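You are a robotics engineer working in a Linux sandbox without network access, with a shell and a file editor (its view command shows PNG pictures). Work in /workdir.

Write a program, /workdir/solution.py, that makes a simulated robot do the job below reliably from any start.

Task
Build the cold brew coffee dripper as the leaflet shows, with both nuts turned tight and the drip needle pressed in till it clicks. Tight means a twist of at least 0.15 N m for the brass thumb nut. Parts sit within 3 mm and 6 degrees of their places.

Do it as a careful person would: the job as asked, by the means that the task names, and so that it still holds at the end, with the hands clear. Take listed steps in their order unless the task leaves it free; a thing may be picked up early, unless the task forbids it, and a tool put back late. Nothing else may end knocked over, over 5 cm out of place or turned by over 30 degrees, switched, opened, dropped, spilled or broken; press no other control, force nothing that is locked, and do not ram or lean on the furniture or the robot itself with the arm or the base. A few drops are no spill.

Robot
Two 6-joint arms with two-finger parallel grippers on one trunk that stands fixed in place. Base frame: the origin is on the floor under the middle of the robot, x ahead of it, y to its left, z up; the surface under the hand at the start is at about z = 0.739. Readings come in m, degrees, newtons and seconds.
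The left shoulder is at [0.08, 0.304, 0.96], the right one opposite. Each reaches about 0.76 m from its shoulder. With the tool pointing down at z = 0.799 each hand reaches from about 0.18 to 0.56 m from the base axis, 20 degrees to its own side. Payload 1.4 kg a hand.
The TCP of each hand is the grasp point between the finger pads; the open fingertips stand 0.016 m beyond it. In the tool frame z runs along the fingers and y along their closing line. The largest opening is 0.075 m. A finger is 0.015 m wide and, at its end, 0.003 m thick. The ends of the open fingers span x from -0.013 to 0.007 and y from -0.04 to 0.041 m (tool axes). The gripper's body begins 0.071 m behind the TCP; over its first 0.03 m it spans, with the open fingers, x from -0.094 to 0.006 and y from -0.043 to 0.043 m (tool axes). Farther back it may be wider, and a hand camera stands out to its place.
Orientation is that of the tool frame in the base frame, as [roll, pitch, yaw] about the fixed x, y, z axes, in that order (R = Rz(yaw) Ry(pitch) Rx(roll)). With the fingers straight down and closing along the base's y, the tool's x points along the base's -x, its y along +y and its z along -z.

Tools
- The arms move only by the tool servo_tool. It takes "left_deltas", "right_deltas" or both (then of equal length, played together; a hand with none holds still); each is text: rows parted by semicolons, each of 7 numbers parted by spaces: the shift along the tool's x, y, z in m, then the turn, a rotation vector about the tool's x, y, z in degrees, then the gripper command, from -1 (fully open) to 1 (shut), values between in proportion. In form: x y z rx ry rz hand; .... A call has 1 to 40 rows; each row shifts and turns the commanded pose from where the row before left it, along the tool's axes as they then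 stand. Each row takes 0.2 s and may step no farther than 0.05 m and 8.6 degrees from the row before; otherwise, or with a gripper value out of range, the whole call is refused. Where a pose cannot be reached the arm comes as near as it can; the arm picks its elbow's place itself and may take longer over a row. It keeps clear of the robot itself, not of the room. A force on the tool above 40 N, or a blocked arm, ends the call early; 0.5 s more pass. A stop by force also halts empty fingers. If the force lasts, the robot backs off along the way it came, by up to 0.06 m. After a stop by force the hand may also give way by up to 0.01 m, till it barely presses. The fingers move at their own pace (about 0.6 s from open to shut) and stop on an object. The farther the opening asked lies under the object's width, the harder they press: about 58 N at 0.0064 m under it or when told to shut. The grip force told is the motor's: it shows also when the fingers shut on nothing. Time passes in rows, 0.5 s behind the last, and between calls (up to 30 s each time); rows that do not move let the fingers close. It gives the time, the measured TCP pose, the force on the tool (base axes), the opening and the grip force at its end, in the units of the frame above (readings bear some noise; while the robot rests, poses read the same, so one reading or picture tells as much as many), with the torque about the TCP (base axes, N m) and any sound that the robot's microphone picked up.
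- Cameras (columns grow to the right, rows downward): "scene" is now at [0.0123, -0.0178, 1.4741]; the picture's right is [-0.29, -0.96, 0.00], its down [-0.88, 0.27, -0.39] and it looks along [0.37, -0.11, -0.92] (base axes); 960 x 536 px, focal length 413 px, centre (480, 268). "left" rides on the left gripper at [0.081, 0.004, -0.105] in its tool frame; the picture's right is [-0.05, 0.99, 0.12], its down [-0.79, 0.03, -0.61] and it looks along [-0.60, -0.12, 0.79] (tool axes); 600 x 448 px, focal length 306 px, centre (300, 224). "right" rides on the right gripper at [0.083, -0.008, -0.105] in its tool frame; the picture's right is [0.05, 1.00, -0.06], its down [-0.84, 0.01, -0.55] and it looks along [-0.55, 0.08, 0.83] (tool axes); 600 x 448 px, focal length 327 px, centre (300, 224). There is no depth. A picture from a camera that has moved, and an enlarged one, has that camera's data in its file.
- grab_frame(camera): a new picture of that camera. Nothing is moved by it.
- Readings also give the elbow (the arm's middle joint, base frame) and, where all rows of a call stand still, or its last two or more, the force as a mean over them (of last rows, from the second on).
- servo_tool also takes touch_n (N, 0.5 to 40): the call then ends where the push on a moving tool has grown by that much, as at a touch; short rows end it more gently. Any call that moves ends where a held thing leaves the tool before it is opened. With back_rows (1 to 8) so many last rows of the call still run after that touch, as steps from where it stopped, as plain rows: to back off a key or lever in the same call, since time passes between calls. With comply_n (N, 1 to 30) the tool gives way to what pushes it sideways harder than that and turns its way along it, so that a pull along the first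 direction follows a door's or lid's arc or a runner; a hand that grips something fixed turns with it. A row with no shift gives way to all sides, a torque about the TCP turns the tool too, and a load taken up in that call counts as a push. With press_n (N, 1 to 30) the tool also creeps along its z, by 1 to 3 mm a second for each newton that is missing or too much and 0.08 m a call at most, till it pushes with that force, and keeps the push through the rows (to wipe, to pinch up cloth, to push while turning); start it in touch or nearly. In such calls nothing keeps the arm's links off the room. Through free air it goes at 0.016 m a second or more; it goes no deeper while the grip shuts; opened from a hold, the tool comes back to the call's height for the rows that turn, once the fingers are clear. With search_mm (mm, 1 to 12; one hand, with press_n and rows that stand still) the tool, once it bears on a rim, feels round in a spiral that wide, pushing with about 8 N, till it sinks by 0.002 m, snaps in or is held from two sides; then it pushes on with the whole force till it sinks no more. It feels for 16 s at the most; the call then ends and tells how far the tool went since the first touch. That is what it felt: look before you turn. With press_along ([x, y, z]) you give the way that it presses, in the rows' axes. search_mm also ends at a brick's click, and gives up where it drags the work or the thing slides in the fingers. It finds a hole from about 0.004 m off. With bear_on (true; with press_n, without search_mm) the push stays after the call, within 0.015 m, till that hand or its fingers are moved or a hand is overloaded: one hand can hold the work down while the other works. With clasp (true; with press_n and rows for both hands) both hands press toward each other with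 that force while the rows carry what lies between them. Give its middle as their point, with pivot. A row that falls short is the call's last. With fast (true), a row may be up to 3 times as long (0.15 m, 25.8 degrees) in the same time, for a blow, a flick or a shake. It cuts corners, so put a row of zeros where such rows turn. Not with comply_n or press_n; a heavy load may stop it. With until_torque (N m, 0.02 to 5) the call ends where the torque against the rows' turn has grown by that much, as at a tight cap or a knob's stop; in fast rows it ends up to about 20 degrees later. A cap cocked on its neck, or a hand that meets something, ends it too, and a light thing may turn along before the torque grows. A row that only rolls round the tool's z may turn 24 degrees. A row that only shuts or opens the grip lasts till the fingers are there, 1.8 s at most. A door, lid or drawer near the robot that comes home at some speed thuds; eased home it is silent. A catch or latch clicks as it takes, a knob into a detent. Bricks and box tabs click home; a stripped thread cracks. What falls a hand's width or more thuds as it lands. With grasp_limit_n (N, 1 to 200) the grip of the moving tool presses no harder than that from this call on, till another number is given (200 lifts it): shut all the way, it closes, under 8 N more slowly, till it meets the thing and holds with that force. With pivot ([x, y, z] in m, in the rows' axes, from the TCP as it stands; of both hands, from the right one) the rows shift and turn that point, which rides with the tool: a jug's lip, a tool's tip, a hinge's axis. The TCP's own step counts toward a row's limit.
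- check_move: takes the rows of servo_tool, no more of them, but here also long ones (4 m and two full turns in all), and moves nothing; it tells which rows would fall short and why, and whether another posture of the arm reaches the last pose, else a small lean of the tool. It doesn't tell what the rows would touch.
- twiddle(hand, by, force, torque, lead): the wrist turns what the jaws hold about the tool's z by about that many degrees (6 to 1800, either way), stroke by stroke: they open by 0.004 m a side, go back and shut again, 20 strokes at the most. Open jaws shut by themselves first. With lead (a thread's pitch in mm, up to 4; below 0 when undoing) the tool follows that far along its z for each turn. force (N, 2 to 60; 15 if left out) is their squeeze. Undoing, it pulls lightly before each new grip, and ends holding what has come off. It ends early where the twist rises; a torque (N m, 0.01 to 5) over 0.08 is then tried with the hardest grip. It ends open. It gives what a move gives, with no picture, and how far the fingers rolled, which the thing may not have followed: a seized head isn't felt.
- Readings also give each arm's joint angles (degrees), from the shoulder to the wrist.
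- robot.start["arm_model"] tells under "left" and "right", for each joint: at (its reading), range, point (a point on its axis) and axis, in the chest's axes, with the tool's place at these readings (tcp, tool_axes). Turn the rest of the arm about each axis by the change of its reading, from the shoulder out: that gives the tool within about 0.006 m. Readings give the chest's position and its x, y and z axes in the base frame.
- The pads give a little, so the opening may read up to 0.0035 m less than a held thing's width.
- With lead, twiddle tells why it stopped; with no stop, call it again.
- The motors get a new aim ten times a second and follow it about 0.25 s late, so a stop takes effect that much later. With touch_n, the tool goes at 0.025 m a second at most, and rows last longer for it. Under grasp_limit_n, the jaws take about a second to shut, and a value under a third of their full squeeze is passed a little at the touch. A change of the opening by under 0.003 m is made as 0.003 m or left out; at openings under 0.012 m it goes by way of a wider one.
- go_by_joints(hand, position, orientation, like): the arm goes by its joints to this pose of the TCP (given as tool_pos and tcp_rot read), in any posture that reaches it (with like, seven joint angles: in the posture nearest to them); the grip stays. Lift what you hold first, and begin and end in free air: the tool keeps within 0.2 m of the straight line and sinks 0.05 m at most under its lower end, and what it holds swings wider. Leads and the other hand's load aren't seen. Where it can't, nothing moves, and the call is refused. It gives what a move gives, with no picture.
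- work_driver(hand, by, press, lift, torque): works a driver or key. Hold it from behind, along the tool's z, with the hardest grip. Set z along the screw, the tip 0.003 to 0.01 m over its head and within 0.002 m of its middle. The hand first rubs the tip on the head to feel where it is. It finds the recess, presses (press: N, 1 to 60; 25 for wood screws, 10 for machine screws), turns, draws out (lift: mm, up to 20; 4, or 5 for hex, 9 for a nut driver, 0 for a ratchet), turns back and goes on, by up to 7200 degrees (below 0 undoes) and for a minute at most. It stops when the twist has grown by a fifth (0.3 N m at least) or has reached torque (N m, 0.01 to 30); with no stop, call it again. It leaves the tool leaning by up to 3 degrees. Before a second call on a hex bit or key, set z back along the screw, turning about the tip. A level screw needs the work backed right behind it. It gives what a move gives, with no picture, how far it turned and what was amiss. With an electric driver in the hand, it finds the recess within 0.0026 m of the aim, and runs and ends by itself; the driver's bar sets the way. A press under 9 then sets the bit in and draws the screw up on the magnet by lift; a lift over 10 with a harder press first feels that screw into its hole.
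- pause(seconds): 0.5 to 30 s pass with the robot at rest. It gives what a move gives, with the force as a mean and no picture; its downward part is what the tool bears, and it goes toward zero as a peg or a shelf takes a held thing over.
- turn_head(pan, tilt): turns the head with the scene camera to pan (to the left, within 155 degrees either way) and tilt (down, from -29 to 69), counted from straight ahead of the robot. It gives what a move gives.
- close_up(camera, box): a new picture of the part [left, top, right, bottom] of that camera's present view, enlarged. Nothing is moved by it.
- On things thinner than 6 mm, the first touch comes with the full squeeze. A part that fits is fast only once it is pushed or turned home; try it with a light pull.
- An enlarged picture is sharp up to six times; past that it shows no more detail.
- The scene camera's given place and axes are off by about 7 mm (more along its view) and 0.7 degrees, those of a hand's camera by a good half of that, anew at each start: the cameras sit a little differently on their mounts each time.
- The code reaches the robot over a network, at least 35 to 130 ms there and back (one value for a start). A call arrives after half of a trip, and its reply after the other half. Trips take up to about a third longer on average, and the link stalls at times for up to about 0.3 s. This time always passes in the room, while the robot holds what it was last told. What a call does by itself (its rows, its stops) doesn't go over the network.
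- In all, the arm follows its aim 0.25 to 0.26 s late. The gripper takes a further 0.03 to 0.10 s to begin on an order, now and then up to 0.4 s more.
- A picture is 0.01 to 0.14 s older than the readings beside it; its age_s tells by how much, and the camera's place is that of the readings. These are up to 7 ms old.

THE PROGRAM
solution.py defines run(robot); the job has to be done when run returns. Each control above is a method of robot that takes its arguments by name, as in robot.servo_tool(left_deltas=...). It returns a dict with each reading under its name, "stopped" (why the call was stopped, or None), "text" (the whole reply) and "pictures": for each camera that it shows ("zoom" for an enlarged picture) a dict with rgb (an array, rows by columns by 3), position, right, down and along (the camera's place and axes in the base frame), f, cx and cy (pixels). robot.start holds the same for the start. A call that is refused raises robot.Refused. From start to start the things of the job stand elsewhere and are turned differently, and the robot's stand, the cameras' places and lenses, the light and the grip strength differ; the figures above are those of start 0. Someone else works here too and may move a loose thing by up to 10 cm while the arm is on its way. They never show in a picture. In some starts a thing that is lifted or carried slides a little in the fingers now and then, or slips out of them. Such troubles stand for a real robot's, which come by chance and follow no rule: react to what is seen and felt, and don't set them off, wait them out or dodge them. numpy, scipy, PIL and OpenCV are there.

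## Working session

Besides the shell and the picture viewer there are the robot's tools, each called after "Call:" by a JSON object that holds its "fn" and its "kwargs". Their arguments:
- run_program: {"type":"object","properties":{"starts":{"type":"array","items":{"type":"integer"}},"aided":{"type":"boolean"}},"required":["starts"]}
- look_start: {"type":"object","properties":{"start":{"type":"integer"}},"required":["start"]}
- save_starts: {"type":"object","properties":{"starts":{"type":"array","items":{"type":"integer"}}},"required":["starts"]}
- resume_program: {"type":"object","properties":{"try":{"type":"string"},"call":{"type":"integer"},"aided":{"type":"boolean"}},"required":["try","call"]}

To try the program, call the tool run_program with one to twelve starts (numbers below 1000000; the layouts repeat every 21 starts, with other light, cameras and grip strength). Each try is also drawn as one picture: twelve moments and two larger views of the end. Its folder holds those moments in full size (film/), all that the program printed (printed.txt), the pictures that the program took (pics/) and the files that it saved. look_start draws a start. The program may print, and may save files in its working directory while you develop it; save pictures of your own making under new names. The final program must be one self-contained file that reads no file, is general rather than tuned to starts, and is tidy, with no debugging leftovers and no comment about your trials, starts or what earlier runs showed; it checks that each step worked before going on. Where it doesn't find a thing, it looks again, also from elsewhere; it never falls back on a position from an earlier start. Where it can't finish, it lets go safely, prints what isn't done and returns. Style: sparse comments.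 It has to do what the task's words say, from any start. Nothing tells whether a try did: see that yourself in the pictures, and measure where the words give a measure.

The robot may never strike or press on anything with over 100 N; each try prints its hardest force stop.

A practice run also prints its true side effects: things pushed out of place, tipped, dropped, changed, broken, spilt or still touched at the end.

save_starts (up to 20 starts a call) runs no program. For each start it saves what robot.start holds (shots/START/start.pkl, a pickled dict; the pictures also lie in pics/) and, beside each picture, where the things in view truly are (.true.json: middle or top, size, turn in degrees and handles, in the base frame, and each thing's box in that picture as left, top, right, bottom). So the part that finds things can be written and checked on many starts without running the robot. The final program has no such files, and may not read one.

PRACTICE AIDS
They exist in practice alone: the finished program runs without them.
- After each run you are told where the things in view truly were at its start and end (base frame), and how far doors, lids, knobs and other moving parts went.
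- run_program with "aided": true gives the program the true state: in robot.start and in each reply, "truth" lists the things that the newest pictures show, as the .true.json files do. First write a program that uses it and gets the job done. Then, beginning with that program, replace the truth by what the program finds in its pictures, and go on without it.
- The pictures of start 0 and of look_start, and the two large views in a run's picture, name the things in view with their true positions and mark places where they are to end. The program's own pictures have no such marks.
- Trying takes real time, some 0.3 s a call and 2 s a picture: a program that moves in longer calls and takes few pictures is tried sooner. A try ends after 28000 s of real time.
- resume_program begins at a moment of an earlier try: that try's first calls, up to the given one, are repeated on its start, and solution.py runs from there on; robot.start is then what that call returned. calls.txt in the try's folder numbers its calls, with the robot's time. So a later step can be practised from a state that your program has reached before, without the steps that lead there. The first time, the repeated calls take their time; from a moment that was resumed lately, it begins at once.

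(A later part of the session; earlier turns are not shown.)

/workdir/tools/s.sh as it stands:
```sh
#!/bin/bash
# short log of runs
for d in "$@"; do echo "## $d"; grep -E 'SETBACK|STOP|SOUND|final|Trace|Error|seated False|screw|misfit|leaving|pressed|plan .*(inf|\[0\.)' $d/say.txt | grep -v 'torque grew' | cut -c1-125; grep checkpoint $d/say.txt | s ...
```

Call:
{"fn": "run_program", "kwargs": {"starts": [451,471,452,453], "aided": true}}

```text
start 451: the program ran to its end; ended at 1320 s after 807 calls; force stops 0; side effects: none; picture: runs/049_start451/film.png
truly, at the start (base frame, m): dripper base middle [0.499, 0.187, 0.762], turned -100.0 degrees; long post middle [0.521, 0.414, 0.828], turned 0.0 degrees; short post middle [0.524, 0.371, 0.809], turned -75.0 degrees; long post middle [0.518, 0.456, 0.828], turned -94.0 degrees; short post middle [0.527, 0.328, 0.809], turned -89.0 degrees; dripper shelf middle [0.474, 0.042, 0.771], turned -155.0 degrees; dripper shelf middle [0.495, -0.088, 0.771], turned -12.0 degrees; cork cup middle [0.426, 0.514, 0.765], turned 32.0 degrees; coffee beaker middle [0.309, 0.403, 0.789], turned -149.0 degrees; beaker funnel middle [0.632, 0.194, 0.761], turned 25.0 degrees; amber grounds glass middle [0.332, 0.174, 0.779], turned 13.0 degrees; steel filter middle [0.744, -0.163, 0.773], turned -123.0 degrees; shower dish middle [0.55, 0.64, 0.758], turned -176.0 degrees; blue water flask middle [0.634, 0.295, 0.786], turned -126.0 degrees; flask lid middle [0.671, 0.0, 0.757], turned 40.0 degrees; brass thumb nut middle [0.659, -0.102, 0.757], turned -60.0 degrees
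truly, at the end (base frame, m): dripper base middle [0.499, 0.187, 0.762], turned -100.0 degrees; long post middle [0.511, 0.253, 0.834], turned -14.0 degrees; short post middle [0.487, 0.12, 0.936], turned -14.0 degrees; long post middle [0.487, 0.12, 0.834], turned 168.0 degrees; short post middle [0.511, 0.252, 0.936], turned -105.0 degrees; dripper shelf middle [0.499, 0.187, 0.89], turned -100.0 degrees; dripper shelf middle [0.499, 0.186, 0.964], turned -100.0 degrees; cork cup middle [0.499, 0.186, 0.776], turned -57.0 degrees; coffee beaker middle [0.499, 0.186, 0.804], turned 174.0 degrees; beaker funnel middle [0.5, 0.186, 0.847], turned -25.0 degrees; amber grounds glass middle [0.498, 0.187, 0.898], turned 23.0 degrees; steel filter middle [0.498, 0.187, 0.895], turned -49.0 degrees; shower dish middle [0.498, 0.188, 0.93], turned 135.0 degrees; blue water flask middle [0.499, 0.187, 0.984], turned -124.0 degrees; flask lid middle [0.5, 0.186, 1.022], turned 79.0 degrees; brass thumb nut middle [0.511, 0.252, 0.976], turned 149.0 degrees
The dripper is built.

start 471: the program ran to its end; ended at 1072 s after 663 calls; force stops 0; side effects: none; picture: runs/049_start471/film.png
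truly, at the start (base frame, m): dripper base middle [0.489, 0.151, 0.761], turned 175.0 degrees; long post middle [0.564, 0.423, 0.836], turned 88.0 degrees; short post middle [0.563, 0.375, 0.815], turned -81.0 degrees; long post middle [0.566, 0.472, 0.836], turned -94.0 degrees; short post middle [0.562, 0.326, 0.815], turned -81.0 degrees; dripper shelf middle [0.477, -0.018, 0.768], turned 6.0 degrees; dripper shelf middle [0.48, -0.117, 0.764], turned -2.0 degrees; cork cup middle [0.222, 0.352, 0.764], turned 135.0 degrees; coffee beaker middle [0.39, 0.458, 0.792], turned 79.0 degrees; beaker funnel middle [0.43, 0.355, 0.759], turned -41.0 degrees; amber grounds glass middle [0.627, -0.283, 0.781], turned -32.0 degrees; steel filter middle [0.449, 0.67, 0.774], turned 156.0 degrees; shower dish middle [0.321, -0.025, 0.757], turned -112.0 degrees; blue water flask middle [0.309, 0.298, 0.788], turned -23.0 degrees; flask lid middle [0.267, 0.523, 0.756], turned -157.0 degrees; brass thumb nut middle [0.617, -0.14, 0.756], turned -92.0 degrees
truly, at the end (base frame, m): dripper base middle [0.489, 0.151, 0.761], turned 175.0 degrees; long post middle [0.565, 0.144, 0.843], turned 83.0 degrees; short post middle [0.413, 0.157, 0.959], turned -99.0 degrees; long post middle [0.413, 0.157, 0.843], turned -98.0 degrees; short post middle [0.565, 0.145, 0.959], turned -99.0 degrees; dripper shelf middle [0.489, 0.151, 0.906], turned -5.0 degrees; dripper shelf middle [0.489, 0.151, 0.991], turned -5.0 degrees; cork cup middle [0.489, 0.151, 0.777], turned 144.0 degrees; coffee beaker middle [0.489, 0.152, 0.809], turned 36.0 degrees; beaker funnel middle [0.489, 0.151, 0.858], turned -68.0 degrees; amber grounds glass middle [0.49, 0.151, 0.915], turned 13.0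 degrees; steel filter middle [0.489, 0.15, 0.912], turned 93.0 degrees; shower dish middle [0.49, 0.151, 0.952], turned -80.0 degrees; blue water flask middle [0.489, 0.151, 1.013], turned 4.0 degrees; flask lid middle [0.49, 0.151, 1.056], turned 105.0 degrees; brass thumb nut middle [0.413, 0.157, 1.005], turned -86.0 degrees
The dripper is built.

start 452: the program ran to its end; ended at 1131 s after 649 calls; force stops 0; side effects: none; picture: runs/049_start452/film.png
truly, at the start (base frame, m): dripper base middle [0.347, -0.034, 0.748], turned -42.0 degrees; long post middle [0.558, 0.13, 0.82], turned 107.0 degrees; short post middle [0.572, 0.084, 0.8], turned -84.0 degrees; long post middle [0.545, 0.175, 0.82], turned -66.0 degrees; short post middle [0.585, 0.039, 0.8], turned 12.0 degrees; dripper shelf middle [0.444, -0.22, 0.757], turned 20.0 degrees; dripper shelf middle [0.435, -0.345, 0.757], turned 16.0 degrees; cork cup middle [0.372, 0.188, 0.751], turned 174.0 degrees; coffee beaker middle [0.3, 0.194, 0.778], turned -69.0 degrees; beaker funnel middle [0.371, 0.351, 0.746], turned -131.0 degrees; amber grounds glass middle [0.565, -0.153, 0.767], turned -80.0 degrees; steel filter middle [0.73, -0.386, 0.76], turned -129.0 degrees; shower dish middle [0.576, 0.368, 0.744], turned -93.0 degrees; blue water flask middle [0.52, -0.011, 0.774], turned -118.0 degrees; flask lid middle [0.587, -0.441, 0.743], turned -104.0 degrees; brass thumb nut middle [0.578, -0.234, 0.743], turned -79.0 degrees
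truly, at the end (base frame, m): dripper base middle [0.347, -0.034, 0.748], turned -43.0 degrees; long post middle [0.293, 0.016, 0.828], turned 45.0 degrees; short post middle [0.402, -0.084, 0.94], turned -137.0 degrees; long post middle [0.402, -0.084, 0.828], turned -44.0 degrees; short post middle [0.293, 0.016, 0.94], turned -47.0 degrees; dripper shelf middle [0.347, -0.034, 0.971], turned 137.0 degrees; dripper shelf middle [0.347, -0.034, 0.889], turned -43.0 degrees; cork cup middle [0.347, -0.034, 0.763], turned 144.0 degrees; coffee beaker middle [0.347, -0.034, 0.795], turned -95.0 degrees; beaker funnel middle [0.346, -0.033, 0.842], turned 170.0 degrees; amber grounds glass middle [0.348, -0.034, 0.897], turned -54.0 degrees; steel filter middle [0.347, -0.033, 0.895], turned -143.0 degrees; shower dish middle [0.348, -0.033, 0.933], turned -150.0 degrees; blue water flask middle [0.347, -0.033, 0.993], turned -133.0 degrees; flask lid middle [0.347, -0.033, 1.034], turned -47.0 degrees; brass thumb nut middle [0.293, 0.016, 0.984], turned -82.0 degrees
The dripper is built.

start 453: the program ran to its end; ended at 1115 s after 663 calls; force stops 0; side effects: none; picture: runs/049_start453/film.png
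truly, at the start (base frame, m): dripper base middle [0.305, 0.124, 0.751], turned -169.0 degrees; long post middle [0.605, 0.34, 0.823], turned -14.0 degrees; short post middle [0.6, 0.294, 0.803], turned -175.0 degrees; long post middle [0.609, 0.386, 0.823], turned 90.0 degrees; short post middle [0.595, 0.247, 0.803], turned 74.0 degrees; dripper shelf middle [0.442, -0.051, 0.758], turned -40.0 degrees; dripper shelf middle [0.439, -0.148, 0.758], turned -41.0 degrees; cork cup middle [0.482, 0.298, 0.754], turned 90.0 degrees; coffee beaker middle [0.522, 0.135, 0.781], turned 47.0 degrees; beaker funnel middle [0.398, 0.414, 0.75], turned 151.0 degrees; amber grounds glass middle [0.781, 0.349, 0.77], turned 148.0 degrees; steel filter middle [0.397, 0.293, 0.763], turned 22.0 degrees; shower dish middle [0.596, 0.556, 0.747], turned -139.0 degrees; blue water flask middle [0.309, -0.314, 0.777], turned -28.0 degrees; flask lid middle [0.559, -0.297, 0.746], turned 169.0 degrees; brass thumb nut middle [0.496, -0.245, 0.746], turned -70.0 degrees
truly, at the end (base frame, m): dripper base middle [0.305, 0.124, 0.751], turned -169.0 degrees; long post middle [0.376, 0.138, 0.83], turned -81.0 degrees; short post middle [0.233, 0.11, 0.941], turned 97.0 degrees; long post middle [0.233, 0.11, 0.83], turned 9.0 degrees; dripper shelf middle [0.305, 0.124, 0.971], turned 11.0 degrees; dripper shelf middle [0.305, 0.124, 0.89], turned 11.0 degrees; cork cup middle [0.305, 0.124, 0.766], turned 38.0 degrees; coffee beaker middle [0.304, 0.124, 0.797], turned 31.0 degrees; beaker funnel middle [0.305, 0.125, 0.844], turned 84.0 degrees; amber grounds glass middle [0.305, 0.124, 0.899], turned 32.0 degrees; shower dish middle [0.305, 0.124, 0.934], turned 157.0 degrees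; blue water flask middle [0.305, 0.124, 0.993], turned -25.0 degrees; flask lid middle [0.305, 0.124, 1.034], turned -132.0 degrees; brass thumb nut middle [0.233, 0.11, 0.984], turned -86.0 degrees; brass thumb nut middle [0.376, 0.138, 0.984], turned -130.0 degrees; drip needle middle [0.305, 0.124, 1.009], turned 126.0 degrees
The dripper is built.
```

```bash
cd /workdir && for r in runs/049_*; do tools/s.sh $r | grep -v -e 'checkpoint' | cut -c1-420; done
```

```text
## runs/049_start451
243/335/481 SETBACK Setback('the shelf has shifted in the fingers')
246/339/489 leaving shelf 7.99 False
319/443/637 plan filter 8.51 right [11. 74. 45. 6. 0. 0.] lean 55 55 [0. 0. 1. 0.33 0. 0.75]
339/486/674 SETBACK Astray('the filter is no longer where it was')
512/721/1011   pressed [-2.42 -0.04 -2.15] [6.6 4.3 8.9] [0.07 0.86 -0.59 3.55 -0.14 0.1 ]
516/724/1020 screw left lean 31 sweep 124
583/896/1490   misfit 10.6 [0.69 -1.46 -0. ]
587/900/1509   misfit 0.139 [0.69 -0.47 -0. ]
593/904/1521   misfit 0.439 [0.2 -0.71 -0. ]
593/904/1522 plan nut 6.09 right [18. 65. 62. 10. 0. 0.] lean 43 43 [0. 0. 1. 0.33 0. 0.75]
630/977/1609 screw left lean 24 sweep 116
691/1142/2091   misfit 5 [-2.84 0.09 -0. ]
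695/1145/2107   misfit 0.479 [0.41 0.7 -0. ]
701/1149/2119   misfit 0.617 [-1.45 -0.16 -0. ]
756/1229/2248   pressed [-0.4 0.63 0.46] [5.2 -1.5 8.2] [-0.02 0.35 0.17 2.35 -0.04 -0.09]
757/1230/2253   pressed [-0.86 1.69 -0.04] [-3.3 0. 4.1] [-0.02 0.6 0.38 5.21 -0.08 0.01]
758/1232/2259   pressed [-3.1 2.21 -2.36] [1.9 -0.8 13.6] [-0.02 0.85 0.59 7.83 -0.11 0.23]
759/1233/2264 SOUND heard: snap
759/1233/2264   pressed [-5.27 2.19 -4.91] [0.4 -0.6 15.4] [-0.02 1.1 0.8 10.38 -0.16 0.41]
763/1236/2273 plan lid 8.66 right [24. 79. 34. 20. 13. 12.] lean 48 48 [0. 0. 1. 0.33 -0.03 0.75]
806/1320/2366 == final 17 real 2366 cpu 103 {'servo_tool': 2021, 'turn_head': 1, 'pause': 10, 'grab_frame': 10, 'close_up': 1
807/1320/2366 truth s 0.930 [0.499, 0.187, 0.762] -100 nut [-71 1.] [235.5 251.6]; lid [1 1.] [283.9 300 ]; flask [0 0.] [212.9 290.3]; dish [-1 -1.] [183.9 202.2]; filter [ 0 -1.] [131.2 181.7]; glass [ 0 -1.] [126.9 190.3]; funnel [1 1.] [ 92.5 116.1]; beaker [1 0.] [ 16.1 101.1]; cup [1 0.] [11.8 44.1]; shelf [1 0.] [224.7 235.5] y0; shelf [0 0.] [145.2 154.8] y0; post [-71 1.] [154.8 245.2] y-5; post [73 -0.] [ 1
## runs/049_start452
211/311/396 plan filter 7.59 right [-7. 72. 45. 15. -0. -0.] lean 48 48 [0. 0. 1. 0.44 0.11 0.73]
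387/579/758 screw right lean 16 sweep 132
450/759/1235   misfit 7.89 [-0.39 2.36 -0. ]
454/762/1251   misfit 0.449 [-0.1 1.54 -0. ]
460/766/1263   misfit 0.29 [0.42 0.6 -0. ]
479/796/1310   pressed: caught? False True 0.00568
495/811/1338 screw left lean 16 sweep 148
554/990/1850   misfit 3.98 [-4.02 -1.75 -0. ]
558/993/1867   misfit 0.53 [-0.33 0.27 -0. ]
563/997/1877   misfit 0.631 [-1.09 -0.48 -0. ]
613/1074/2007   pressed [-0.13 0.99 1.09] [0.7 -0.2 1.9] [-0.04 0.31 0.17 2.6 0. 0. ]
614/1075/2013   pressed [-0.69 1.58 0.05] [0.2 -1. 6.5] [-0.04 0.55 0.38 5.47 -0.12 0.06]
615/1076/2017   pressed [-2.44 3.18 -1.9 ] [0.6 -1.1 10.1] [-0.04 0.79 0.59 8.22 -0.2 0.1 ]
616/1078/2024 SOUND heard: snap
616/1078/2024   pressed [-3.66 4.17 -3.97] [1.5 -1.6 15.6] [-0.04 1.03 0.81 10.72 -0.24 0.17]
648/1131/2093 == final 17 real 2093 cpu 84 {'servo_tool': 1835, 'turn_head': 1, 'pause': 4, 'grab_frame': 10, 'close_up': 141
649/1131/2093 truth s 1.025 [0.347, -0.034, 0.748] -43 nut [-72 -0.] [235.1 250.7]; lid [-1 1.] [283.9 300.5]; flask [-1 1.] [212.7 289.8]; dish [0 1.] [184.4 202 ]; filter [-1 1.] [130.7 180.5]; glass [1 1.] [126.8 190.2]; funnel [-1 0.] [ 92.7 116.1]; beaker [0 0.] [ 15.6 100.5]; cup [0 0.] [11.7 43.9]; shelf [0 0.] [145.4 155.1] y0; shelf [0 0.] [225.4 235.1] y0; post [-72 -0.] [155.1 244.9] y-4; post [73 1.] [ 12
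## runs/049_start453
77/128/146 SETBACK Astray('the funnel is no longer where it was')
170/247/295 STOP stopped in row 8 (left hand): the held thing left the tool; the commanded pose is now the measured one
172/248/297 SETBACK Stopped('stopped in row 8 (left hand): the held thing left the tool; the commanded pose is now the measur
208/289/350 plan amber inf
208/289/351 plan amber 8.26 left [6. 74. 44. 15. 8. 78.] lean 47.5 20 [0. 0. 1. 0.3 -0.07 0.74]
406/572/736 screw left lean 8 sweep 152
466/749/1210   misfit 6.62 [1.87 -1.74 -0. ]
470/753/1224   misfit 2.12 [1.42 -0.69 -0. ]
474/756/1236   misfit 0.362 [1.37 -0.96 -0. ]
480/759/1246   misfit 0.416 [0.47 -1.27 -0. ]
502/790/1291 screw left lean 16 sweep 132
564/966/1788   misfit 3.86 [-0.6 4.48 -0. ]
568/969/1801   misfit 0.435 [0.68 0.09 -0. ]
574/972/1811   misfit 0.516 [0.54 0.18 -0. ]
626/1056/1943   pressed [0.33 0.52 2.11] [-0.7 1. 3.2] [-0.07 0.17 0.42 1.97 -0.02 -0.03]
627/1057/1949   pressed [0.21 1.25 1.1 ] [0.1 0.5 8.7] [-0.07 0.33 0.61 4.19 -0.08 0.07]
628/1058/1954   pressed [-1.59 2.66 0.02] [0.4 -0.9 13.7] [-0.07 0.49 0.81 6.31 -0.21 0.1 ]
629/1060/1960 SOUND heard: snap
629/1060/1960   pressed [-2.97 3.36 -2.3 ] [2.1 0.9 15.5] [-0.07 0.65 1. 8.16 -0.35 0.24]
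633/1063/1968 plan lid 2.89 right [0. 43. 105. -5. -0. -0.] lean 37 37 home
662/1114/2034 == final 17 real 2034 cpu 79 {'servo_tool': 1777, 'turn_head': 1, 'pause': 5, 'grab_frame': 8, 'close_up': 145,
663/1114/2034 truth s 1.015 [0.305, 0.124, 0.751] -169 nut [72 0.] [234.5 251.2]; lid [0 0.] [283.7 299.5]; flask [0 0.] [212.8 289.7]; dish [0 0.] [183.3 202 ]; filter [0 0.] [131 180.3]; glass [0 0.] [127.1 190.1]; funnel [-0 -1.] [ 92.6 115.3]; beaker [ 1 -0.] [ 15.8 100.5]; cup [0 0.] [11.8 44.3]; shelf [0 0.] [144.8 154.7] y0; shelf [0 0.] [224.6 234.5] y0; post [-71 -0.] [154.7 244.3] y-4; post [72 0.] [ 12.8 1
## runs/049_start471
399/542/724 screw left lean 43 sweep 92
469/740/1263   misfit 7.5 [-1.77 -0.27 -0. ]
473/743/1277   misfit 1.2 [-0.58 -0.59 -0. ]
477/746/1289   misfit 0.978 [-0.49 -0.4 -0. ]
484/750/1302   misfit 0.829 [-0.46 0.39 -0. ]
514/795/1367 screw left lean 24 sweep 132
562/937/1753   misfit 3.85 [-2.13 -3.4 -0. ]
566/941/1769   misfit 0.308 [-0.53 -0.28 -0. ]
572/944/1781   misfit 0.475 [-0.92 -1.35 -0. ]
625/1019/1898   pressed [-0.17 0.13 1.35] [1.6 -0.3 3.2] [-0.04 0.38 0.11 3.02 -0.17 0.05]
626/1020/1903   pressed [-1.33 0.86 -0.05] [3.5 -1.3 11.4] [-0.04 0.63 0.33 6.52 -0.19 0.27]
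627/1021/1909 SOUND heard: snap
627/1021/1909   pressed [-3.56 1.66 -2.86] [3.1 -1.5 13.6] [-0.04 0.88 0.56 9.88 -0.24 0.43]
662/1072/1988 == final 17 real 1988 cpu 75 {'servo_tool': 1744, 'turn_head': 1, 'pause': 3, 'grab_frame': 6, 'close_up': 145,
663/1072/1989 truth s 1.060 [0.489, 0.151, 0.761] 175 nut [72 1.] [234.9 250.9]; lid [-1 -0.] [284 300.]; flask [0 0.] [213.2 289.6]; dish [-1 -0.] [184 201.9]; filter [-0 1.] [131.1 181.1]; glass [-1 -0.] [127.4 189.6]; funnel [0 0.] [ 93.4 116 ]; beaker [ 0 -1.] [ 16 100.9]; cup [0 0.] [12.3 44.3]; shelf [0 0.] [224.5 234.9] y0; shelf [0 0.] [145.3 154.7] y0; post [-72 -1.] [154.7 245.3] y-4; post [72 1.] [ 13.2 16
```

Call:
{"fn": "run_program", "kwargs": {"starts": [455,456,458,459,461,441,442,445], "aided": true}}

```text
start 455: the program ran to its end; ended at 1037 s after 613 calls; force stops 0; side effects: none; picture: runs/050_start455/film.png
truly, at the start (base frame, m): dripper base middle [0.251, 0.052, 0.75], turned 41.0 degrees; long post middle [0.57, 0.303, 0.822], turned 64.0 degrees; short post middle [0.553, 0.259, 0.802], turned -14.0 degrees; long post middle [0.587, 0.347, 0.822], turned 165.0 degrees; short post middle [0.537, 0.215, 0.802], turned 69.0 degrees; dripper shelf middle [0.459, -0.161, 0.751], turned -4.0 degrees; dripper shelf middle [0.47, -0.243, 0.757], turned -5.0 degrees; cork cup middle [0.289, 0.242, 0.753], turned -169.0 degrees; coffee beaker middle [0.771, 0.388, 0.78], turned -89.0 degrees; beaker funnel middle [0.475, 0.49, 0.749], turned -15.0 degrees; amber grounds glass middle [0.282, 0.389, 0.769], turned -111.0 degrees; steel filter middle [0.478, 0.313, 0.762], turned -23.0 degrees; shower dish middle [0.456, 0.123, 0.746], turned -169.0 degrees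; blue water flask middle [0.293, -0.239, 0.776], turned -40.0 degrees; flask lid middle [0.401, -0.423, 0.745], turned 77.0 degrees; brass thumb nut middle [0.228, -0.177, 0.745], turned -85.0 degrees
truly, at the end (base frame, m): dripper base middle [0.251, 0.052, 0.75], turned 41.0 degrees; long post middle [0.196, 0.004, 0.83], turned -49.0 degrees; short post middle [0.307, 0.101, 0.942], turned -53.0 degrees; long post middle [0.307, 0.101, 0.83], turned 129.0 degrees; short post middle [0.196, 0.004, 0.942], turned -53.0 degrees; dripper shelf middle [0.251, 0.052, 0.972], turned 41.0 degrees; dripper shelf middle [0.251, 0.052, 0.89], turned 41.0 degrees; cork cup middle [0.251, 0.051, 0.765], turned 154.0 degrees; coffee beaker middle [0.25, 0.05, 0.797], turned -164.0 degrees; beaker funnel middle [0.251, 0.05, 0.844], turned -93.0 degrees; amber grounds glass middle [0.251, 0.053, 0.899], turned -171.0 degrees; steel filter middle [0.251, 0.052, 0.897], turned -78.0 degrees; shower dish middle [0.251, 0.052, 0.935], turned 162.0 degrees; blue water flask middle [0.252, 0.053, 0.994], turned -39.0 degrees; flask lid middle [0.253, 0.052, 1.036], turned 158.0 degrees; brass thumb nut middle [0.307, 0.101, 0.986], turned 160.0 degrees
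The dripper is built.

start 456: the program ran to its end; ended at 1041 s after 668 calls; force stops 0; side effects: none; picture: runs/050_start456/film.png
truly, at the start (base frame, m): dripper base middle [0.307, 0.097, 0.759], turned -180.0 degrees; long post middle [0.526, 0.343, 0.829], turned 159.0 degrees; short post middle [0.504, 0.303, 0.809], turned 70.0 degrees; long post middle [0.549, 0.383, 0.829], turned 60.0 degrees; short post middle [0.481, 0.263, 0.809], turned -130.0 degrees; dripper shelf middle [0.462, -0.08, 0.767], turned -3.0 degrees; dripper shelf middle [0.422, -0.194, 0.767], turned -37.0 degrees; cork cup middle [0.421, 0.333, 0.762], turned 70.0 degrees; coffee beaker middle [0.59, -0.096, 0.788], turned 93.0 degrees; beaker funnel middle [0.36, 0.447, 0.757], turned 144.0 degrees; amber grounds glass middle [0.223, 0.262, 0.777], turned -14.0 degrees; steel filter middle [0.604, 0.123, 0.771], turned 125.0 degrees; shower dish middle [0.671, 0.376, 0.755], turned 97.0 degrees; blue water flask middle [0.476, 0.609, 0.784], turned 161.0 degrees; flask lid middle [0.565, -0.338, 0.754], turned -107.0 degrees; brass thumb nut middle [0.325, -0.161, 0.754], turned 125.0 degrees
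truly, at the end (base frame, m): dripper base middle [0.307, 0.097, 0.759], turned -180.0 degrees; short post middle [0.235, 0.097, 0.944], turned -94.0 degrees; long post middle [0.236, 0.097, 0.836], turned -92.0 degrees; short post middle [0.378, 0.097, 0.944], turned -94.0 degrees; dripper shelf middle [0.307, 0.097, 0.895], turned 0.0 degrees; dripper shelf middle [0.307, 0.097, 0.974], turned 0.0 degrees; cork cup middle [0.307, 0.096, 0.774], turned -36.0 degrees; coffee beaker middle [0.307, 0.097, 0.804], turned 130.0 degrees; beaker funnel middle [0.307, 0.097, 0.85], turned 77.0 degrees; amber grounds glass middle [0.307, 0.097, 0.903], turned -86.0 degrees; shower dish middle [0.307, 0.097, 0.937], turned 50.0 degrees; blue water flask middle [0.307, 0.097, 0.996], turned 84.0 degrees; flask lid middle [0.307, 0.097, 1.036], turned -43.0 degrees; brass thumb nut middle [0.235, 0.097, 0.987], turned 151.0 degrees; brass thumb nut middle [0.378, 0.097, 0.987], turned 125.0 degrees; drip needle middle [0.307, 0.097, 1.011], turned 107.0 degrees
The dripper is built.

start 458: the program ran to its end; ended at 1075 s after 692 calls; force stops 0; side effects: none; picture: runs/050_start458/film.png
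truly, at the start (base frame, m): dripper base middle [0.481, 0.106, 0.757], turned -176.0 degrees; long post middle [0.62, 0.362, 0.831], turned -10.0 degrees; short post middle [0.612, 0.314, 0.811], turned 70.0 degrees; long post middle [0.628, 0.409, 0.831], turned -16.0 degrees; short post middle [0.604, 0.266, 0.811], turned 1.0 degrees; dripper shelf middle [0.513, -0.041, 0.765], turned -33.0 degrees; dripper shelf middle [0.494, -0.165, 0.765], turned 155.0 degrees; cork cup middle [0.427, 0.544, 0.76], turned 6.0 degrees; coffee beaker middle [0.473, 0.381, 0.788], turned 84.0 degrees; beaker funnel middle [0.259, 0.313, 0.756], turned -35.0 degrees; amber grounds glass middle [0.39, 0.276, 0.777], turned -33.0 degrees; steel filter middle [0.639, -0.135, 0.77], turned -180.0 degrees; shower dish middle [0.319, 0.18, 0.753], turned -148.0 degrees; blue water flask middle [0.294, 0.502, 0.784], turned 144.0 degrees; flask lid middle [0.336, -0.137, 0.752], turned -153.0 degrees; brass thumb nut middle [0.408, -0.221, 0.752], turned -86.0 degrees
truly, at the end (base frame, m): dripper base middle [0.481, 0.106, 0.757], turned -176.0 degrees; long post middle [0.405, 0.101, 0.839], turned 1.0 degrees; short post middle [0.556, 0.111, 0.954], turned 89.0 degrees; long post middle [0.556, 0.111, 0.839], turned -88.0 degrees; short post middle [0.405, 0.102, 0.954], turned 0.0 degrees; dripper shelf middle [0.48, 0.106, 0.901], turned 4.0 degrees; dripper shelf middle [0.48, 0.107, 0.986], turned -176.0 degrees; cork cup middle [0.48, 0.107, 0.773], turned -53.0 degrees; coffee beaker middle [0.48, 0.107, 0.805], turned 48.0 degrees; beaker funnel middle [0.48, 0.107, 0.853], turned -4.0 degrees; amber grounds glass middle [0.48, 0.107, 0.91], turned -54.0 degrees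; steel filter middle [0.479, 0.107, 0.908], turned -153.0 degrees; shower dish middle [0.479, 0.107, 0.947], turned -133.0 degrees; blue water flask middle [0.48, 0.107, 1.008], turned 108.0 degrees; flask lid middle [0.481, 0.106, 1.051], turned -120.0 degrees; brass thumb nut middle [0.405, 0.102, 1.0], turned 167.0 degrees
The dripper is built.

start 459: the program ran to its end; ended at 1010 s after 566 calls; force stops 0; side effects: none; picture: runs/050_start459/film.png
truly, at the start (base frame, m): dripper base middle [0.533, 0.1, 0.755], turned -7.0 degrees; long post middle [0.593, 0.295, 0.821], turned 102.0 degrees; short post middle [0.596, 0.252, 0.802], turned 100.0 degrees; long post middle [0.59, 0.338, 0.821], turned 94.0 degrees; short post middle [0.599, 0.209, 0.802], turned -168.0 degrees; dripper shelf middle [0.457, -0.135, 0.763], turned -53.0 degrees; dripper shelf middle [0.372, -0.211, 0.763], turned 148.0 degrees; cork cup middle [0.356, 0.345, 0.757], turned 102.0 degrees; coffee beaker middle [0.501, 0.517, 0.782], turned 110.0 degrees; beaker funnel middle [0.282, -0.271, 0.753], turned -11.0 degrees; steel filter middle [0.479, 0.37, 0.766], turned -120.0 degrees; shower dish middle [0.228, 0.134, 0.751], turned 17.0 degrees; blue water flask middle [0.529, -0.032, 0.778], turned 56.0 degrees; flask lid middle [0.572, -0.359, 0.75], turned -148.0 degrees; brass thumb nut middle [0.244, -0.051, 0.75], turned 58.0 degrees; brass thumb nut middle [0.312, 0.128, 0.75], turned -10.0 degrees
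truly, at the end (base frame, m): dripper base middle [0.533, 0.1, 0.755], turned -7.0 degrees; long post middle [0.6, 0.092, 0.827], turned 83.0 degrees; short post middle [0.597, 0.074, 0.93], turned 75.0 degrees; long post middle [0.467, 0.109, 0.827], turned 81.0 degrees; short post middle [0.467, 0.109, 0.93], turned 168.0 degrees; dripper shelf middle [0.533, 0.1, 0.883], turned -8.0 degrees; dripper shelf middle [0.532, 0.092, 0.958], turned 165.0 degrees; cork cup middle [0.534, 0.1, 0.769], turned 56.0 degrees; coffee beaker middle [0.534, 0.1, 0.797], turned 60.0 degrees; beaker funnel middle [0.534, 0.099, 0.84], turned 34.0 degrees; amber grounds glass middle [0.534, 0.1, 0.891], turned -43.0 degrees; steel filter middle [0.534, 0.1, 0.888], turned -155.0 degrees; shower dish middle [0.535, 0.1, 0.923], turned 83.0 degrees; blue water flask middle [0.529, -0.032, 0.778], turned 56.0 degrees; flask lid middle [0.572, -0.359, 0.75], turned -148.0 degrees; brass thumb nut middle [0.217, -0.029, 0.75], turned 39.0 degrees
Stopped, as the arm fell short. Not done: nut, nut, flask, needle, lid

start 461: the simulator could not run this start; take another

start 441: the program ran to its end; ended at 1042 s after 640 calls; force stops 0; side effects: none; picture: runs/050_start441/film.png
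truly, at the start (base frame, m): dripper base middle [0.34, -0.094, 0.751], turned 158.0 degrees; long post middle [0.594, 0.16, 0.817], turned 37.0 degrees; short post middle [0.621, 0.126, 0.799], turned -153.0 degrees; long post middle [0.568, 0.194, 0.817], turned 132.0 degrees; short post middle [0.647, 0.091, 0.799], turned -153.0 degrees; dripper shelf middle [0.404, -0.267, 0.759], turned 22.0 degrees; dripper shelf middle [0.417, -0.369, 0.759], turned 7.0 degrees; cork cup middle [0.363, 0.232, 0.754], turned 92.0 degrees; coffee beaker middle [0.513, -0.195, 0.778], turned -154.0 degrees; beaker funnel middle [0.596, -0.047, 0.749], turned 152.0 degrees; amber grounds glass middle [0.333, 0.144, 0.768], turned -126.0 degrees; steel filter middle [0.245, -0.319, 0.762], turned -57.0 degrees; shower dish middle [0.278, -0.606, 0.747], turned -30.0 degrees; blue water flask middle [0.511, -0.013, 0.775], turned -23.0 degrees; flask lid middle [0.289, 0.312, 0.746], turned 169.0 degrees; brass thumb nut middle [0.389, -0.533, 0.746], turned 91.0 degrees
truly, at the end (base frame, m): dripper base middle [0.34, -0.094, 0.751], turned 158.0 degrees; long post middle [0.278, -0.069, 0.823], turned 65.0 degrees; short post middle [0.403, -0.119, 0.926], turned -116.0 degrees; short post middle [0.278, -0.068, 0.926], turned -117.0 degrees; dripper shelf middle [0.34, -0.094, 0.954], turned -22.0 degrees; dripper shelf middle [0.34, -0.094, 0.879], turned -22.0 degrees; cork cup middle [0.341, -0.094, 0.765], turned 64.0 degrees; coffee beaker middle [0.341, -0.094, 0.793], turned -131.0 degrees; shower dish middle [0.34, -0.094, 0.919], turned 60.0 degrees; blue water flask middle [0.34, -0.093, 0.974], turned -43.0 degrees; flask lid middle [0.34, -0.093, 1.012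], turned 136.0 degrees; brass thumb nut middle [0.403, -0.119, 0.966], turned -50.0 degrees; brass thumb nut middle [0.278, -0.068, 0.966], turned 63.0 degrees; drip needle middle [0.34, -0.093, 0.989], turned 170.0 degrees; shelf rest middle [0.422, -0.338, 0.746], turned 4.0 degrees
The dripper is built.

start 442: the program ran to its end; ended at 1150 s after 667 calls; force stops 0; side effects: none; picture: runs/050_start442/film.png
truly, at the start (base frame, m): dripper base middle [0.463, 0.078, 0.753], turned 164.0 degrees; long post middle [0.596, 0.345, 0.829], turned -78.0 degrees; short post middle [0.612, 0.298, 0.808], turned 109.0 degrees; long post middle [0.581, 0.392, 0.829], turned 108.0 degrees; short post middle [0.628, 0.251, 0.808], turned 115.0 degrees; dripper shelf middle [0.505, -0.082, 0.76], turned -150.0 degrees; dripper shelf middle [0.519, -0.203, 0.76], turned 10.0 degrees; cork cup middle [0.269, 0.161, 0.756], turned -71.0 degrees; coffee beaker middle [0.305, 0.465, 0.785], turned -115.0 degrees; beaker funnel middle [0.712, 0.317, 0.751], turned 13.0 degrees; amber grounds glass middle [0.495, -0.337, 0.773], turned -175.0 degrees; steel filter middle [0.454, 0.473, 0.766], turned 118.0 degrees; shower dish middle [0.468, 0.352, 0.748], turned 116.0 degrees; blue water flask middle [0.687, 0.524, 0.78], turned 147.0 degrees; flask lid middle [0.367, -0.221, 0.747], turned 78.0 degrees; brass thumb nut middle [0.668, -0.08, 0.747], turned -7.0 degrees
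truly, at the end (base frame, m): dripper base middle [0.463, 0.078, 0.753], turned 164.0 degrees; long post middle [0.388, 0.1, 0.836], turned -110.0 degrees; short post middle [0.537, 0.057, 0.954], turned 70.0 degrees; long post middle [0.537, 0.057, 0.836], turned 73.0 degrees; short post middle [0.388, 0.1, 0.954], turned 70.0 degrees; dripper shelf middle [0.462, 0.078, 0.987], turned 164.0 degrees; dripper shelf middle [0.462, 0.078, 0.9], turned -16.0 degrees; cork cup middle [0.463, 0.077, 0.769], turned -36.0 degrees; coffee beaker middle [0.464, 0.077, 0.802], turned -177.0 degrees; beaker funnel middle [0.464, 0.076, 0.851], turned -33.0 degrees; amber grounds glass middle [0.463, 0.079, 0.91], turned -127.0 degrees; steel filter middle [0.462, 0.079, 0.907], turned 65.0 degrees; shower dish middle [0.463, 0.079, 0.947], turned 79.0 degrees; blue water flask middle [0.463, 0.078, 1.01], turned 98.0 degrees; flask lid middle [0.463, 0.077, 1.053], turned 108.0 degrees; brass thumb nut middle [0.388, 0.1, 1.001], turned -47.0 degrees
The dripper is built.

start 445: the program ran to its end; ended at 1084 s after 671 calls; force stops 0; side effects: none; picture: runs/050_start445/film.png
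truly, at the start (base frame, m): dripper base middle [0.427, -0.089, 0.761], turned -152.0 degrees; long post middle [0.607, 0.18, 0.828], turned -3.0 degrees; short post middle [0.609, 0.137, 0.81], turned 92.0 degrees; long post middle [0.605, 0.224, 0.828], turned 92.0 degrees; short post middle [0.611, 0.093, 0.81], turned 103.0 degrees; dripper shelf middle [0.577, -0.223, 0.769], turned 176.0 degrees; dripper shelf middle [0.602, -0.329, 0.769], turned -17.0 degrees; cork cup middle [0.413, 0.379, 0.764], turned 114.0 degrees; coffee beaker middle [0.597, 0.378, 0.789], turned -179.0 degrees; beaker funnel middle [0.399, 0.055, 0.76], turned 62.0 degrees; amber grounds glass middle [0.252, 0.335, 0.779], turned -116.0 degrees; steel filter middle [0.406, 0.141, 0.773], turned -161.0 degrees; shower dish middle [0.341, -0.506, 0.757], turned 48.0 degrees; blue water flask middle [0.505, -0.42, 0.785], turned 75.0 degrees; flask lid middle [0.294, 0.026, 0.756], turned 46.0 degrees; brass thumb nut middle [0.575, -0.423, 0.756], turned 60.0 degrees
truly, at the end (base frame, m): dripper base middle [0.427, -0.089, 0.761], turned -152.0 degrees; long post middle [0.488, -0.057, 0.835], turned -64.0 degrees; short post middle [0.366, -0.122, 0.94], turned 24.0 degrees; long post middle [0.367, -0.122, 0.835], turned 26.0 degrees; short post middle [0.488, -0.057, 0.94], turned 24.0 degrees; dripper shelf middle [0.427, -0.089, 0.969], turned -152.0 degrees; dripper shelf middle [0.427, -0.089, 0.892], turned 28.0 degrees; cork cup middle [0.427, -0.09, 0.775], turned 54.0 degrees; coffee beaker middle [0.428, -0.09, 0.804], turned 125.0 degrees; beaker funnel middle [0.428, -0.09, 0.848], turned 44.0 degrees; amber grounds glass middle [0.428, -0.09, 0.9], turned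 116.0 degrees; steel filter middle [0.428, -0.09, 0.898], turned 176.0 degrees; shower dish middle [0.428, -0.09, 0.933], turned 111.0 degrees; blue water flask middle [0.427, -0.089, 0.989], turned 120.0 degrees; flask lid middle [0.428, -0.089, 1.028], turned 19.0 degrees; brass thumb nut middle [0.488, -0.057, 0.981], turned 64.0 degrees
The dripper is built.
```

```bash
cd /workdir && for r in runs/050_*; do tools/s.sh $r | grep -v -e 'checkpoint' -e misfit -e pressed | cut -c1-330; done
```

```text
## runs/050_start441
363/520/755 screw right lean 16 sweep 144
485/733/1327 screw right lean 0 sweep 232
586/941/1790 SOUND heard: snap
600/973/1820 SETBACK Setback("something is in the hand's way")
639/1042/1907 == final 17 real 1907 cpu 89 {'servo_tool': 1623, 'turn_head': 1, 'pause': 3, 'grab_frame': 8, 'close_up': 152,
640/1042/1908 truth s 0.935 [0.34, -0.094, 0.751] 158 nut [72 -1.] [234.2 250.3]; nut [-72 -0.] [234.2 250.3]; lid [ 0 -1.] [283.4 299.5]; flask [ 0 -1.] [212.8 289.8]; dish [0 0.] [184 202.1]; filter [ 0 -1.] [130.5 180.7]; glass [ 0 -1.] [126.2 189.3]; funnel [ 0 -1.] [ 93 115.5]; beaker [-1 -0.] [ 16 100.5]; cup [-1 -0.] [11.
## runs/050_start442
79/134/178 plan funnel inf
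79/134/178 plan funnel inf
79/134/182 plan short 7.44 left [-6. 39. 106. -20. 21. 14.] lean 58 58 [0. 0. 1. 0.3 -0.07 0.74]
160/254/343 SETBACK Setback('the long has shifted in the fingers')
163/257/349 leaving long 2.65 True
412/598/904 screw left lean 43 sweep 84
515/850/1530 screw left lean 24 sweep 112
636/1100/2057 SOUND heard: snap
666/1150/2111 == final 17 real 2111 cpu 88 {'servo_tool': 1815, 'turn_head': 1, 'pause': 6, 'grab_frame': 9, 'close_up': 163,
667/1150/2112 truth s 1.080 [0.463, 0.078, 0.753] 164 nut [72 -0.] [234.3 250 ]; lid [-0 1.] [283.3 299.1]; flask [0 0.] [212 288.9]; dish [ 0 -1.] [183.3 200.9]; filter [ 1 -1.] [130.6 180.6]; glass [ 0 -1.] [126.9 189.8]; funnel [-1 2.] [ 92.6 115.7]; beaker [-1 1.] [ 15.7 100 ]; cup [-0 1.] [12 43.5]; shelf [1 0.] [144.4 154.
## runs/050_start445
433/610/886 screw right lean 8 sweep 148
515/776/1332 screw right lean 31 sweep 100
638/1026/1880 SOUND heard: snap
670/1084/1947 == final 17 real 1947 cpu 84 {'servo_tool': 1659, 'turn_head': 1, 'pause': 3, 'grab_frame': 9, 'close_up': 168,
671/1084/1950 truth s 0.955 [0.427, -0.089, 0.761] -152 nut [-72 0.] [234.6 251.3]; lid [-1 0.] [283.8 299.5]; flask [0 0.] [212.6 290.1]; dish [-0 1.] [184.3 202.1]; filter [-0 1.] [130.9 181.2]; glass [-0 1.] [126.7 189.5]; funnel [-0 1.] [ 92.1 116.2]; beaker [-0 1.] [ 15.7 100.5]; cup [0 1.] [11.5 44 ]; shelf [0 0.] [144.5 1
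## runs/050_start455
327/487/689 SETBACK Setback('the shelf has shifted in the fingers')
330/490/693 leaving shelf 3.1 True
368/538/776 screw left lean 8 sweep 180
425/685/1183 plan nut 5.68 right [41. 20. 141. 19. -0. 25.] lean 0 0 [0. 0. 1. 0.4 0. 0.74]
462/751/1274 screw left lean 8 sweep 188
579/982/1757 SOUND heard: snap
612/1037/1824 == final 17 real 1824 cpu 81 {'servo_tool': 1554, 'turn_head': 1, 'pause': 4, 'grab_frame': 8, 'close_up': 148,
613/1037/1825 truth s 1.025 [0.251, 0.052, 0.75] 41 nut [73 0.] [235.1 250.7]; lid [ 1 -1.] [283.9 299.5]; flask [1 0.] [212.7 289.8]; dish [0 0.] [183.4 202 ]; filter [0 0.] [130.7 180.5]; glass [1 1.] [126.8 189.3]; funnel [-1 -1.] [ 92.7 115.1]; beaker [-2 -1.] [ 15.6 100.5]; cup [-1 -1.] [11.7 43.9]; shelf [0 0.] [144.4 155.
## runs/050_start456
163/248/345 SETBACK Setback('the long has shifted in the fingers')
166/252/348 leaving long 3.71 True
169/257/358 SETBACK Setback('the long has shifted in the fingers')
172/260/365 leaving long 5.44 True
421/574/905 screw left lean 0 sweep 232
505/745/1364 screw left lean 16 sweep 144
591/936/1791 SETBACK Astray('the needle has been moved')
631/983/1864 SOUND heard: snap
667/1041/1929 == final 17 real 1929 cpu 83 {'servo_tool': 1610, 'turn_head': 1, 'pause': 8, 'grab_frame': 19, 'close_up': 173
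668/1041/1930 truth s 0.995 [0.307, 0.097, 0.759] -180 nut [72 -0.] [234.2 250.3]; lid [0 0.] [283.4 299.5]; flask [0 0.] [212.1 289.4]; dish [0 0.] [183.9 201 ]; filter [1 1.] [130.7 180.9]; glass [0 0.] [126.6 188.9]; funnel [0 0.] [ 92.5 115.6]; beaker [0 0.] [ 16.1 100.5]; cup [0 1.] [12.1 43.2]; shelf [0 0.] [224.1 234.2] y
## runs/050_start458
206/263/365 SETBACK Setback('the long has shifted in the fingers')
209/266/369 leaving long 4.76 True
438/570/832 screw left lean 24 sweep 132
523/756/1321 screw left lean 43 sweep 92
657/1023/1914 SOUND heard: snap
691/1074/1974 == final 17 real 1974 cpu 78 {'servo_tool': 1688, 'turn_head': 1, 'pause': 5, 'grab_frame': 8, 'close_up': 166,
692/1074/1974 truth s 1.055 [0.481, 0.106, 0.757] -176 nut [72 -1.] [235.1 251.2]; lid [0 0.] [284.4 300.5]; flask [ 1 -1.] [213.3 290 ]; dish [ 2 -1.] [183.9 201.9]; filter [ 2 -1.] [130.8 181 ]; glass [ 1 -1.] [127 190.5]; funnel [ 1 -1.] [ 92.9 115.6]; beaker [ 1 -1.] [ 16.1 101.4]; cup [ 1 -1.] [12.3 44.5]; shelf [ 1 -1.] [2
## runs/050_start459
377/492/769 SETBACK Setback('the nut has shifted in the fingers')
380/495/781 leaving nut 6.12 False
385/506/812 plan nut inf
398/540/862 plan nut inf
410/577/912 plan nut inf
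423/614/964 plan nut inf
435/647/1008 plan nut inf
448/680/1053 plan nut inf
460/713/1097 plan nut inf
472/747/1143 plan nut inf
485/784/1193 plan nut inf
498/824/1247 plan nut inf
505/857/1281 SETBACK Stopped('the arm fell short')
516/865/1300 plan nut inf
518/892/1328 SETBACK Astray('the nut is no longer where it was')
530/900/1348 plan nut inf
532/927/1374 SETBACK Astray('the nut is no longer where it was')
544/934/1393 plan nut inf
557/974/1442 plan nut inf
564/1006/1473 SETBACK Stopped('the arm fell short')
565/1010/1475 == final 12 real 1475 cpu 311 {'servo_tool': 937, 'turn_head': 1, 'pause': 9, 'grab_frame': 17, 'close_up': 169
566/1010/1476 truth s 0.935 [0.533, 0.1, 0.755] -7 dish [2 0.] [185 202.1]; filter [1 0.] [131.6 181.8]; glass [1 0.] [127.3 190.4]; funnel [ 1 -1.] [ 93 116.6]; beaker [1 0.] [ 16 101.6]; cup [1 0.] [12.8 44.9]; shelf [-0 -9.] [225.7 235.3] y-8; shelf [0 0.] [145.5 155.1] y-1; post [-71 1.] [155.1 246 ] y-5; post [-71 1.] [ 13.
## runs/050_start461
101/172/215 plan long 3.77 left [0. 2. 138. -2. 7. 8.] lean 43 43 home
385/570/824 screw left lean 48 sweep 76
495/886/1645 STOP stopped in row 8 (left hand): the held thing left the tool; the commanded pose is now the measured one
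497/887/1646 SETBACK Stopped('stopped in row 8 (left hand): the held thing left the tool; the commanded pose is now the measu
508/893/1656 plan nut inf
510/910/1673 SETBACK Astray('the nut is no longer where it was')
522/920/1686 plan nut inf
524/938/1704 SETBACK Astray('the nut is no longer where it was')
536/947/1716 plan nut inf
548/977/1753 plan nut inf
548/977/1769 plan nut inf
548/977/1770 plan nut 8.27 left [10. 20. 143. -14. -3. -5.] lean 30 36.3 [0.34 0.22 0.91 0.37 -0.1 0.74]
666/1132/2000 SETBACK Setback("the nut doesn't go into its place")
669/1135/2003 leaving nut 11.7 True
766/1224/2164 SETBACK Setback("the nut doesn't go into its place")
769/1227/2168 leaving nut 6.33 False
874/1341/2345 SETBACK Setback("the nut doesn't go into its place")
877/1344/2349 leaving nut 7.88 False
988/1463/2558 SETBACK Setback("the nut doesn't go into its place")
991/1466/2562 leaving nut 6.12 False
1097/1580/2732 SETBACK Setback("the nut doesn't go into its place")
1097/1580/2732 == final 13 real 2732 cpu 199 {'servo_tool': 2115, 'turn_head': 1, 'pause': 8, 'grab_frame': 14, 'close_up': 3
1098/1580/2733 truth s 0.955 [0.556, 0.071, 0.749] 104 nut [71 3.] [251.3 268.1] t179; dish [-1 -1.] [184.3 202.1]; filter [-1 0.] [130.9 181.2]; glass [0 0.] [126.7 189.5]; funnel [-1 -2.] [ 93.2 116.2]; beaker [-0 -1.] [ 15.7 101.6]; cup [0 0.] [12.6 44 ]; shelf [-1 0.] [225.1 234.6] y0; shelf [0 0.] [145.5 155 ] y0; post [-72
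```

```bash
cd /workdir && awk -F/ '$1>=335 && $1<=400' runs/050_start459/say.txt | grep -v -e settle -e review | cut -c1-190 | head -70; ls runs/050_start459/state*
```

```text
335/441/663     sight#124 short,short,dish,shelf,long,long,base 0.83 0.68/183 0.83/536 z2 3 d [-0.12 -1.19 0.57]
335/441/663     sight#125 shelf 0.82 0.82/286 0.88/85 z2 10 d [-0.58 -0.82 0.39]
339/444/669     sight#126 short,short,dish,shelf,long,long,base 0.81 0.66/164 0.84/427 z2 2 d [0.07 0.75 -0.39]
339/444/669     sight#127 shelf 0.81 0.82/290 0.88/89 z2 3 d [-0.04 0.04 -0.13]
339/444/669   lined up [-0.85 -0.78 23.24] 0.63
342/446/673     sight#128 short,short,dish,shelf,long,long,base 0.81 0.66/191 0.84/419 z2 2 d [-0.43 -0.58 -0.35]
342/446/673     sight#129 shelf 0.81 0.81/287 0.88/88 z2 1 d [-0.01 -0.04 0.02]
342/446/673   lined up [0.03 1.37 20.39] 0.434
345/449/678     sight#130 short,short,dish,shelf,long,long,base 0.83 0.71/154 0.84/450 z2 2 d [-0.12 0.32 -0.62]
345/449/678     sight#131 shelf 0.82 0.83/289 0.85/89 z2 7 d [-0.04 -0.02 -0.06]
345/449/678   lined up [0.71 0.36 25.47] 0.155
346/451/680   down 16.5 [-0.66 1.02 15.08] [6.4 -3.6 1.7]
347/453/682   down 9.5 [-0.9 -0.41 10.7 ] [6. -2.3 2.3]
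348/454/686   down 2.5 [-0.8 -0.13 2.48] [6.3 -2.7 1.7]
349/455/692   down -1.5 [-0.35 -0.32 0.49] [6.2 -2.5 2.2]
352/458/700     sight#132 short,short,dish,shelf,long,long,base 0.68 0.65 0.57 0.57 0.70/198 z2 0 d [0.06 0.09 0.15]
352/458/700     sight#133 shelf 0.69 0.66 0.63 0.71/265 z2 2 d [0.19 -0.11 0.11]
352/458/700   seated True [0.08 -0.1 0.08] 0.251
352/458/700 == checkpoint 12 s 0.9306 table 0.7436 real 700 cpu 44 {'servo_tool': 540, 'turn_head': 1, 'pause': 1, 'grab_frame': 7, 'close_up': 95}
352/458/700    truth s 0.935 [0.533, 0.1, 0.755] -7 dish [2. 0.] [185.  202.1] t0; filter [1. 0.] [131.6 181.8] t0; glass [2. 0.] [127.3 190.4] t0; funnel [ 1. -1.] [ 93.  116.6] t0; beaker 
352/458/701 plan nut 3.59 left [-29. 18. 160. -38. -14. -16.] lean 43 43 home
354/465/707     sight#134 nut 0.72 0.70 0.82/62 z2 1 d [-0.54 0.1 -0.56]
358/471/712  gap 21.4 22.7 [0.99 0.42 -0.4 ]
362/480/729     sight#135 short,shelf,short,dish,shelf,base 0.79 0.67/238 0.81/885 z2 7 d [0.57 -0.6 0.54]
362/480/729     sight#136 nut 0.79 0.82/45 0.95/30 z2 1 d [-0.28 -0. 0.14]
366/483/736     sight#137 short,shelf,short,dish,shelf,base 0.80 0.71/213 0.82/806 z2 7 d [-0.1 -1.43 1.22]
366/483/736     sight#138 nut 0.78 0.84/45 0.91/31 z2 0 d [0.13 -0.1 -0.06]
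366/483/736   lined up [-0.51 2.53 7.57] 0.52
369/486/741     sight#139 short,shelf,short,dish,shelf,base 0.80 0.70/211 0.83/814 z2 3 d [0.39 0.43 -0.18]
369/486/741     sight#140 nut 0.80 0.87/45 0.92/30 z2 0 d [0.06 -0.01 -0. ]
369/486/741   lined up [-0.88 0.52 6.59] 0.201
370/488/747   down 1.5 [0.95 -0.79 4.64] [-8.5 4.2 -5.4]
374/490/760     sight#141 short,shelf,base 0.43 0.47 0.74 0.71/186 0.85/450 z2 5 d [0.15 0.76 1.9 ]
374/490/760   pressed: caught? False True 0.00348
377/492/769     sight#142 short,shelf,short,dish,shelf,base 0.61 0.62 0.61 0.27/214 0.75/802 z2 54 d [-1.81 -0.51 1.08]
377/492/769     sight#143 nut 0.78 0.81/45 0.94/30 z2 3 d [-0.12 0.02 -0.02]
377/492/769 SETBACK Setback('the nut has shifted in the fingers')
380/495/781 leaving nut 6.12 False
382/501/801     sight#144 nut 0.35 0.40 0.43 0.57/45 z2 0 d [-1.06 1.23 -0.17]
385/506/812 plan nut inf
385/506/824 drag nut 213
388/527/839     sight#145 nut 0.73 0.70 0.76/61 0.89/25 z2 3 d [-0.55 -0.19 -0.95]
398/540/856 find nut 1.09 (0.81 1.00 0.91) [244. -14.] 1.08 (0.80 1.00 0.91) [236.  -6.] 1.08 (0.80 1.00 0.91) [236. -22.] 0.89 (0.63 1.00 0.88) [247. -15.] lying
398/540/862 plan nut inf
398/540/873 drag nut 277
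400/565/889     sight#146 nut 0.69 0.66 0.67 0.78/61 z2 1 d [-0.56 -0.3 0.24]
runs/050_start459/state_106.pkl
runs/050_start459/state_139.pkl
runs/050_start459/state_165.pkl
runs/050_start459/state_190.pkl
runs/050_start459/state_216.pkl
runs/050_start459/state_245.pkl
runs/050_start459/state_267.pkl
runs/050_start459/state_29.pkl
runs/050_start459/state_299.pkl
runs/050_start459/state_325.pkl
runs/050_start459/state_352.pkl
runs/050_start459/state_54.pkl
runs/050_start459/state_83.pkl
```

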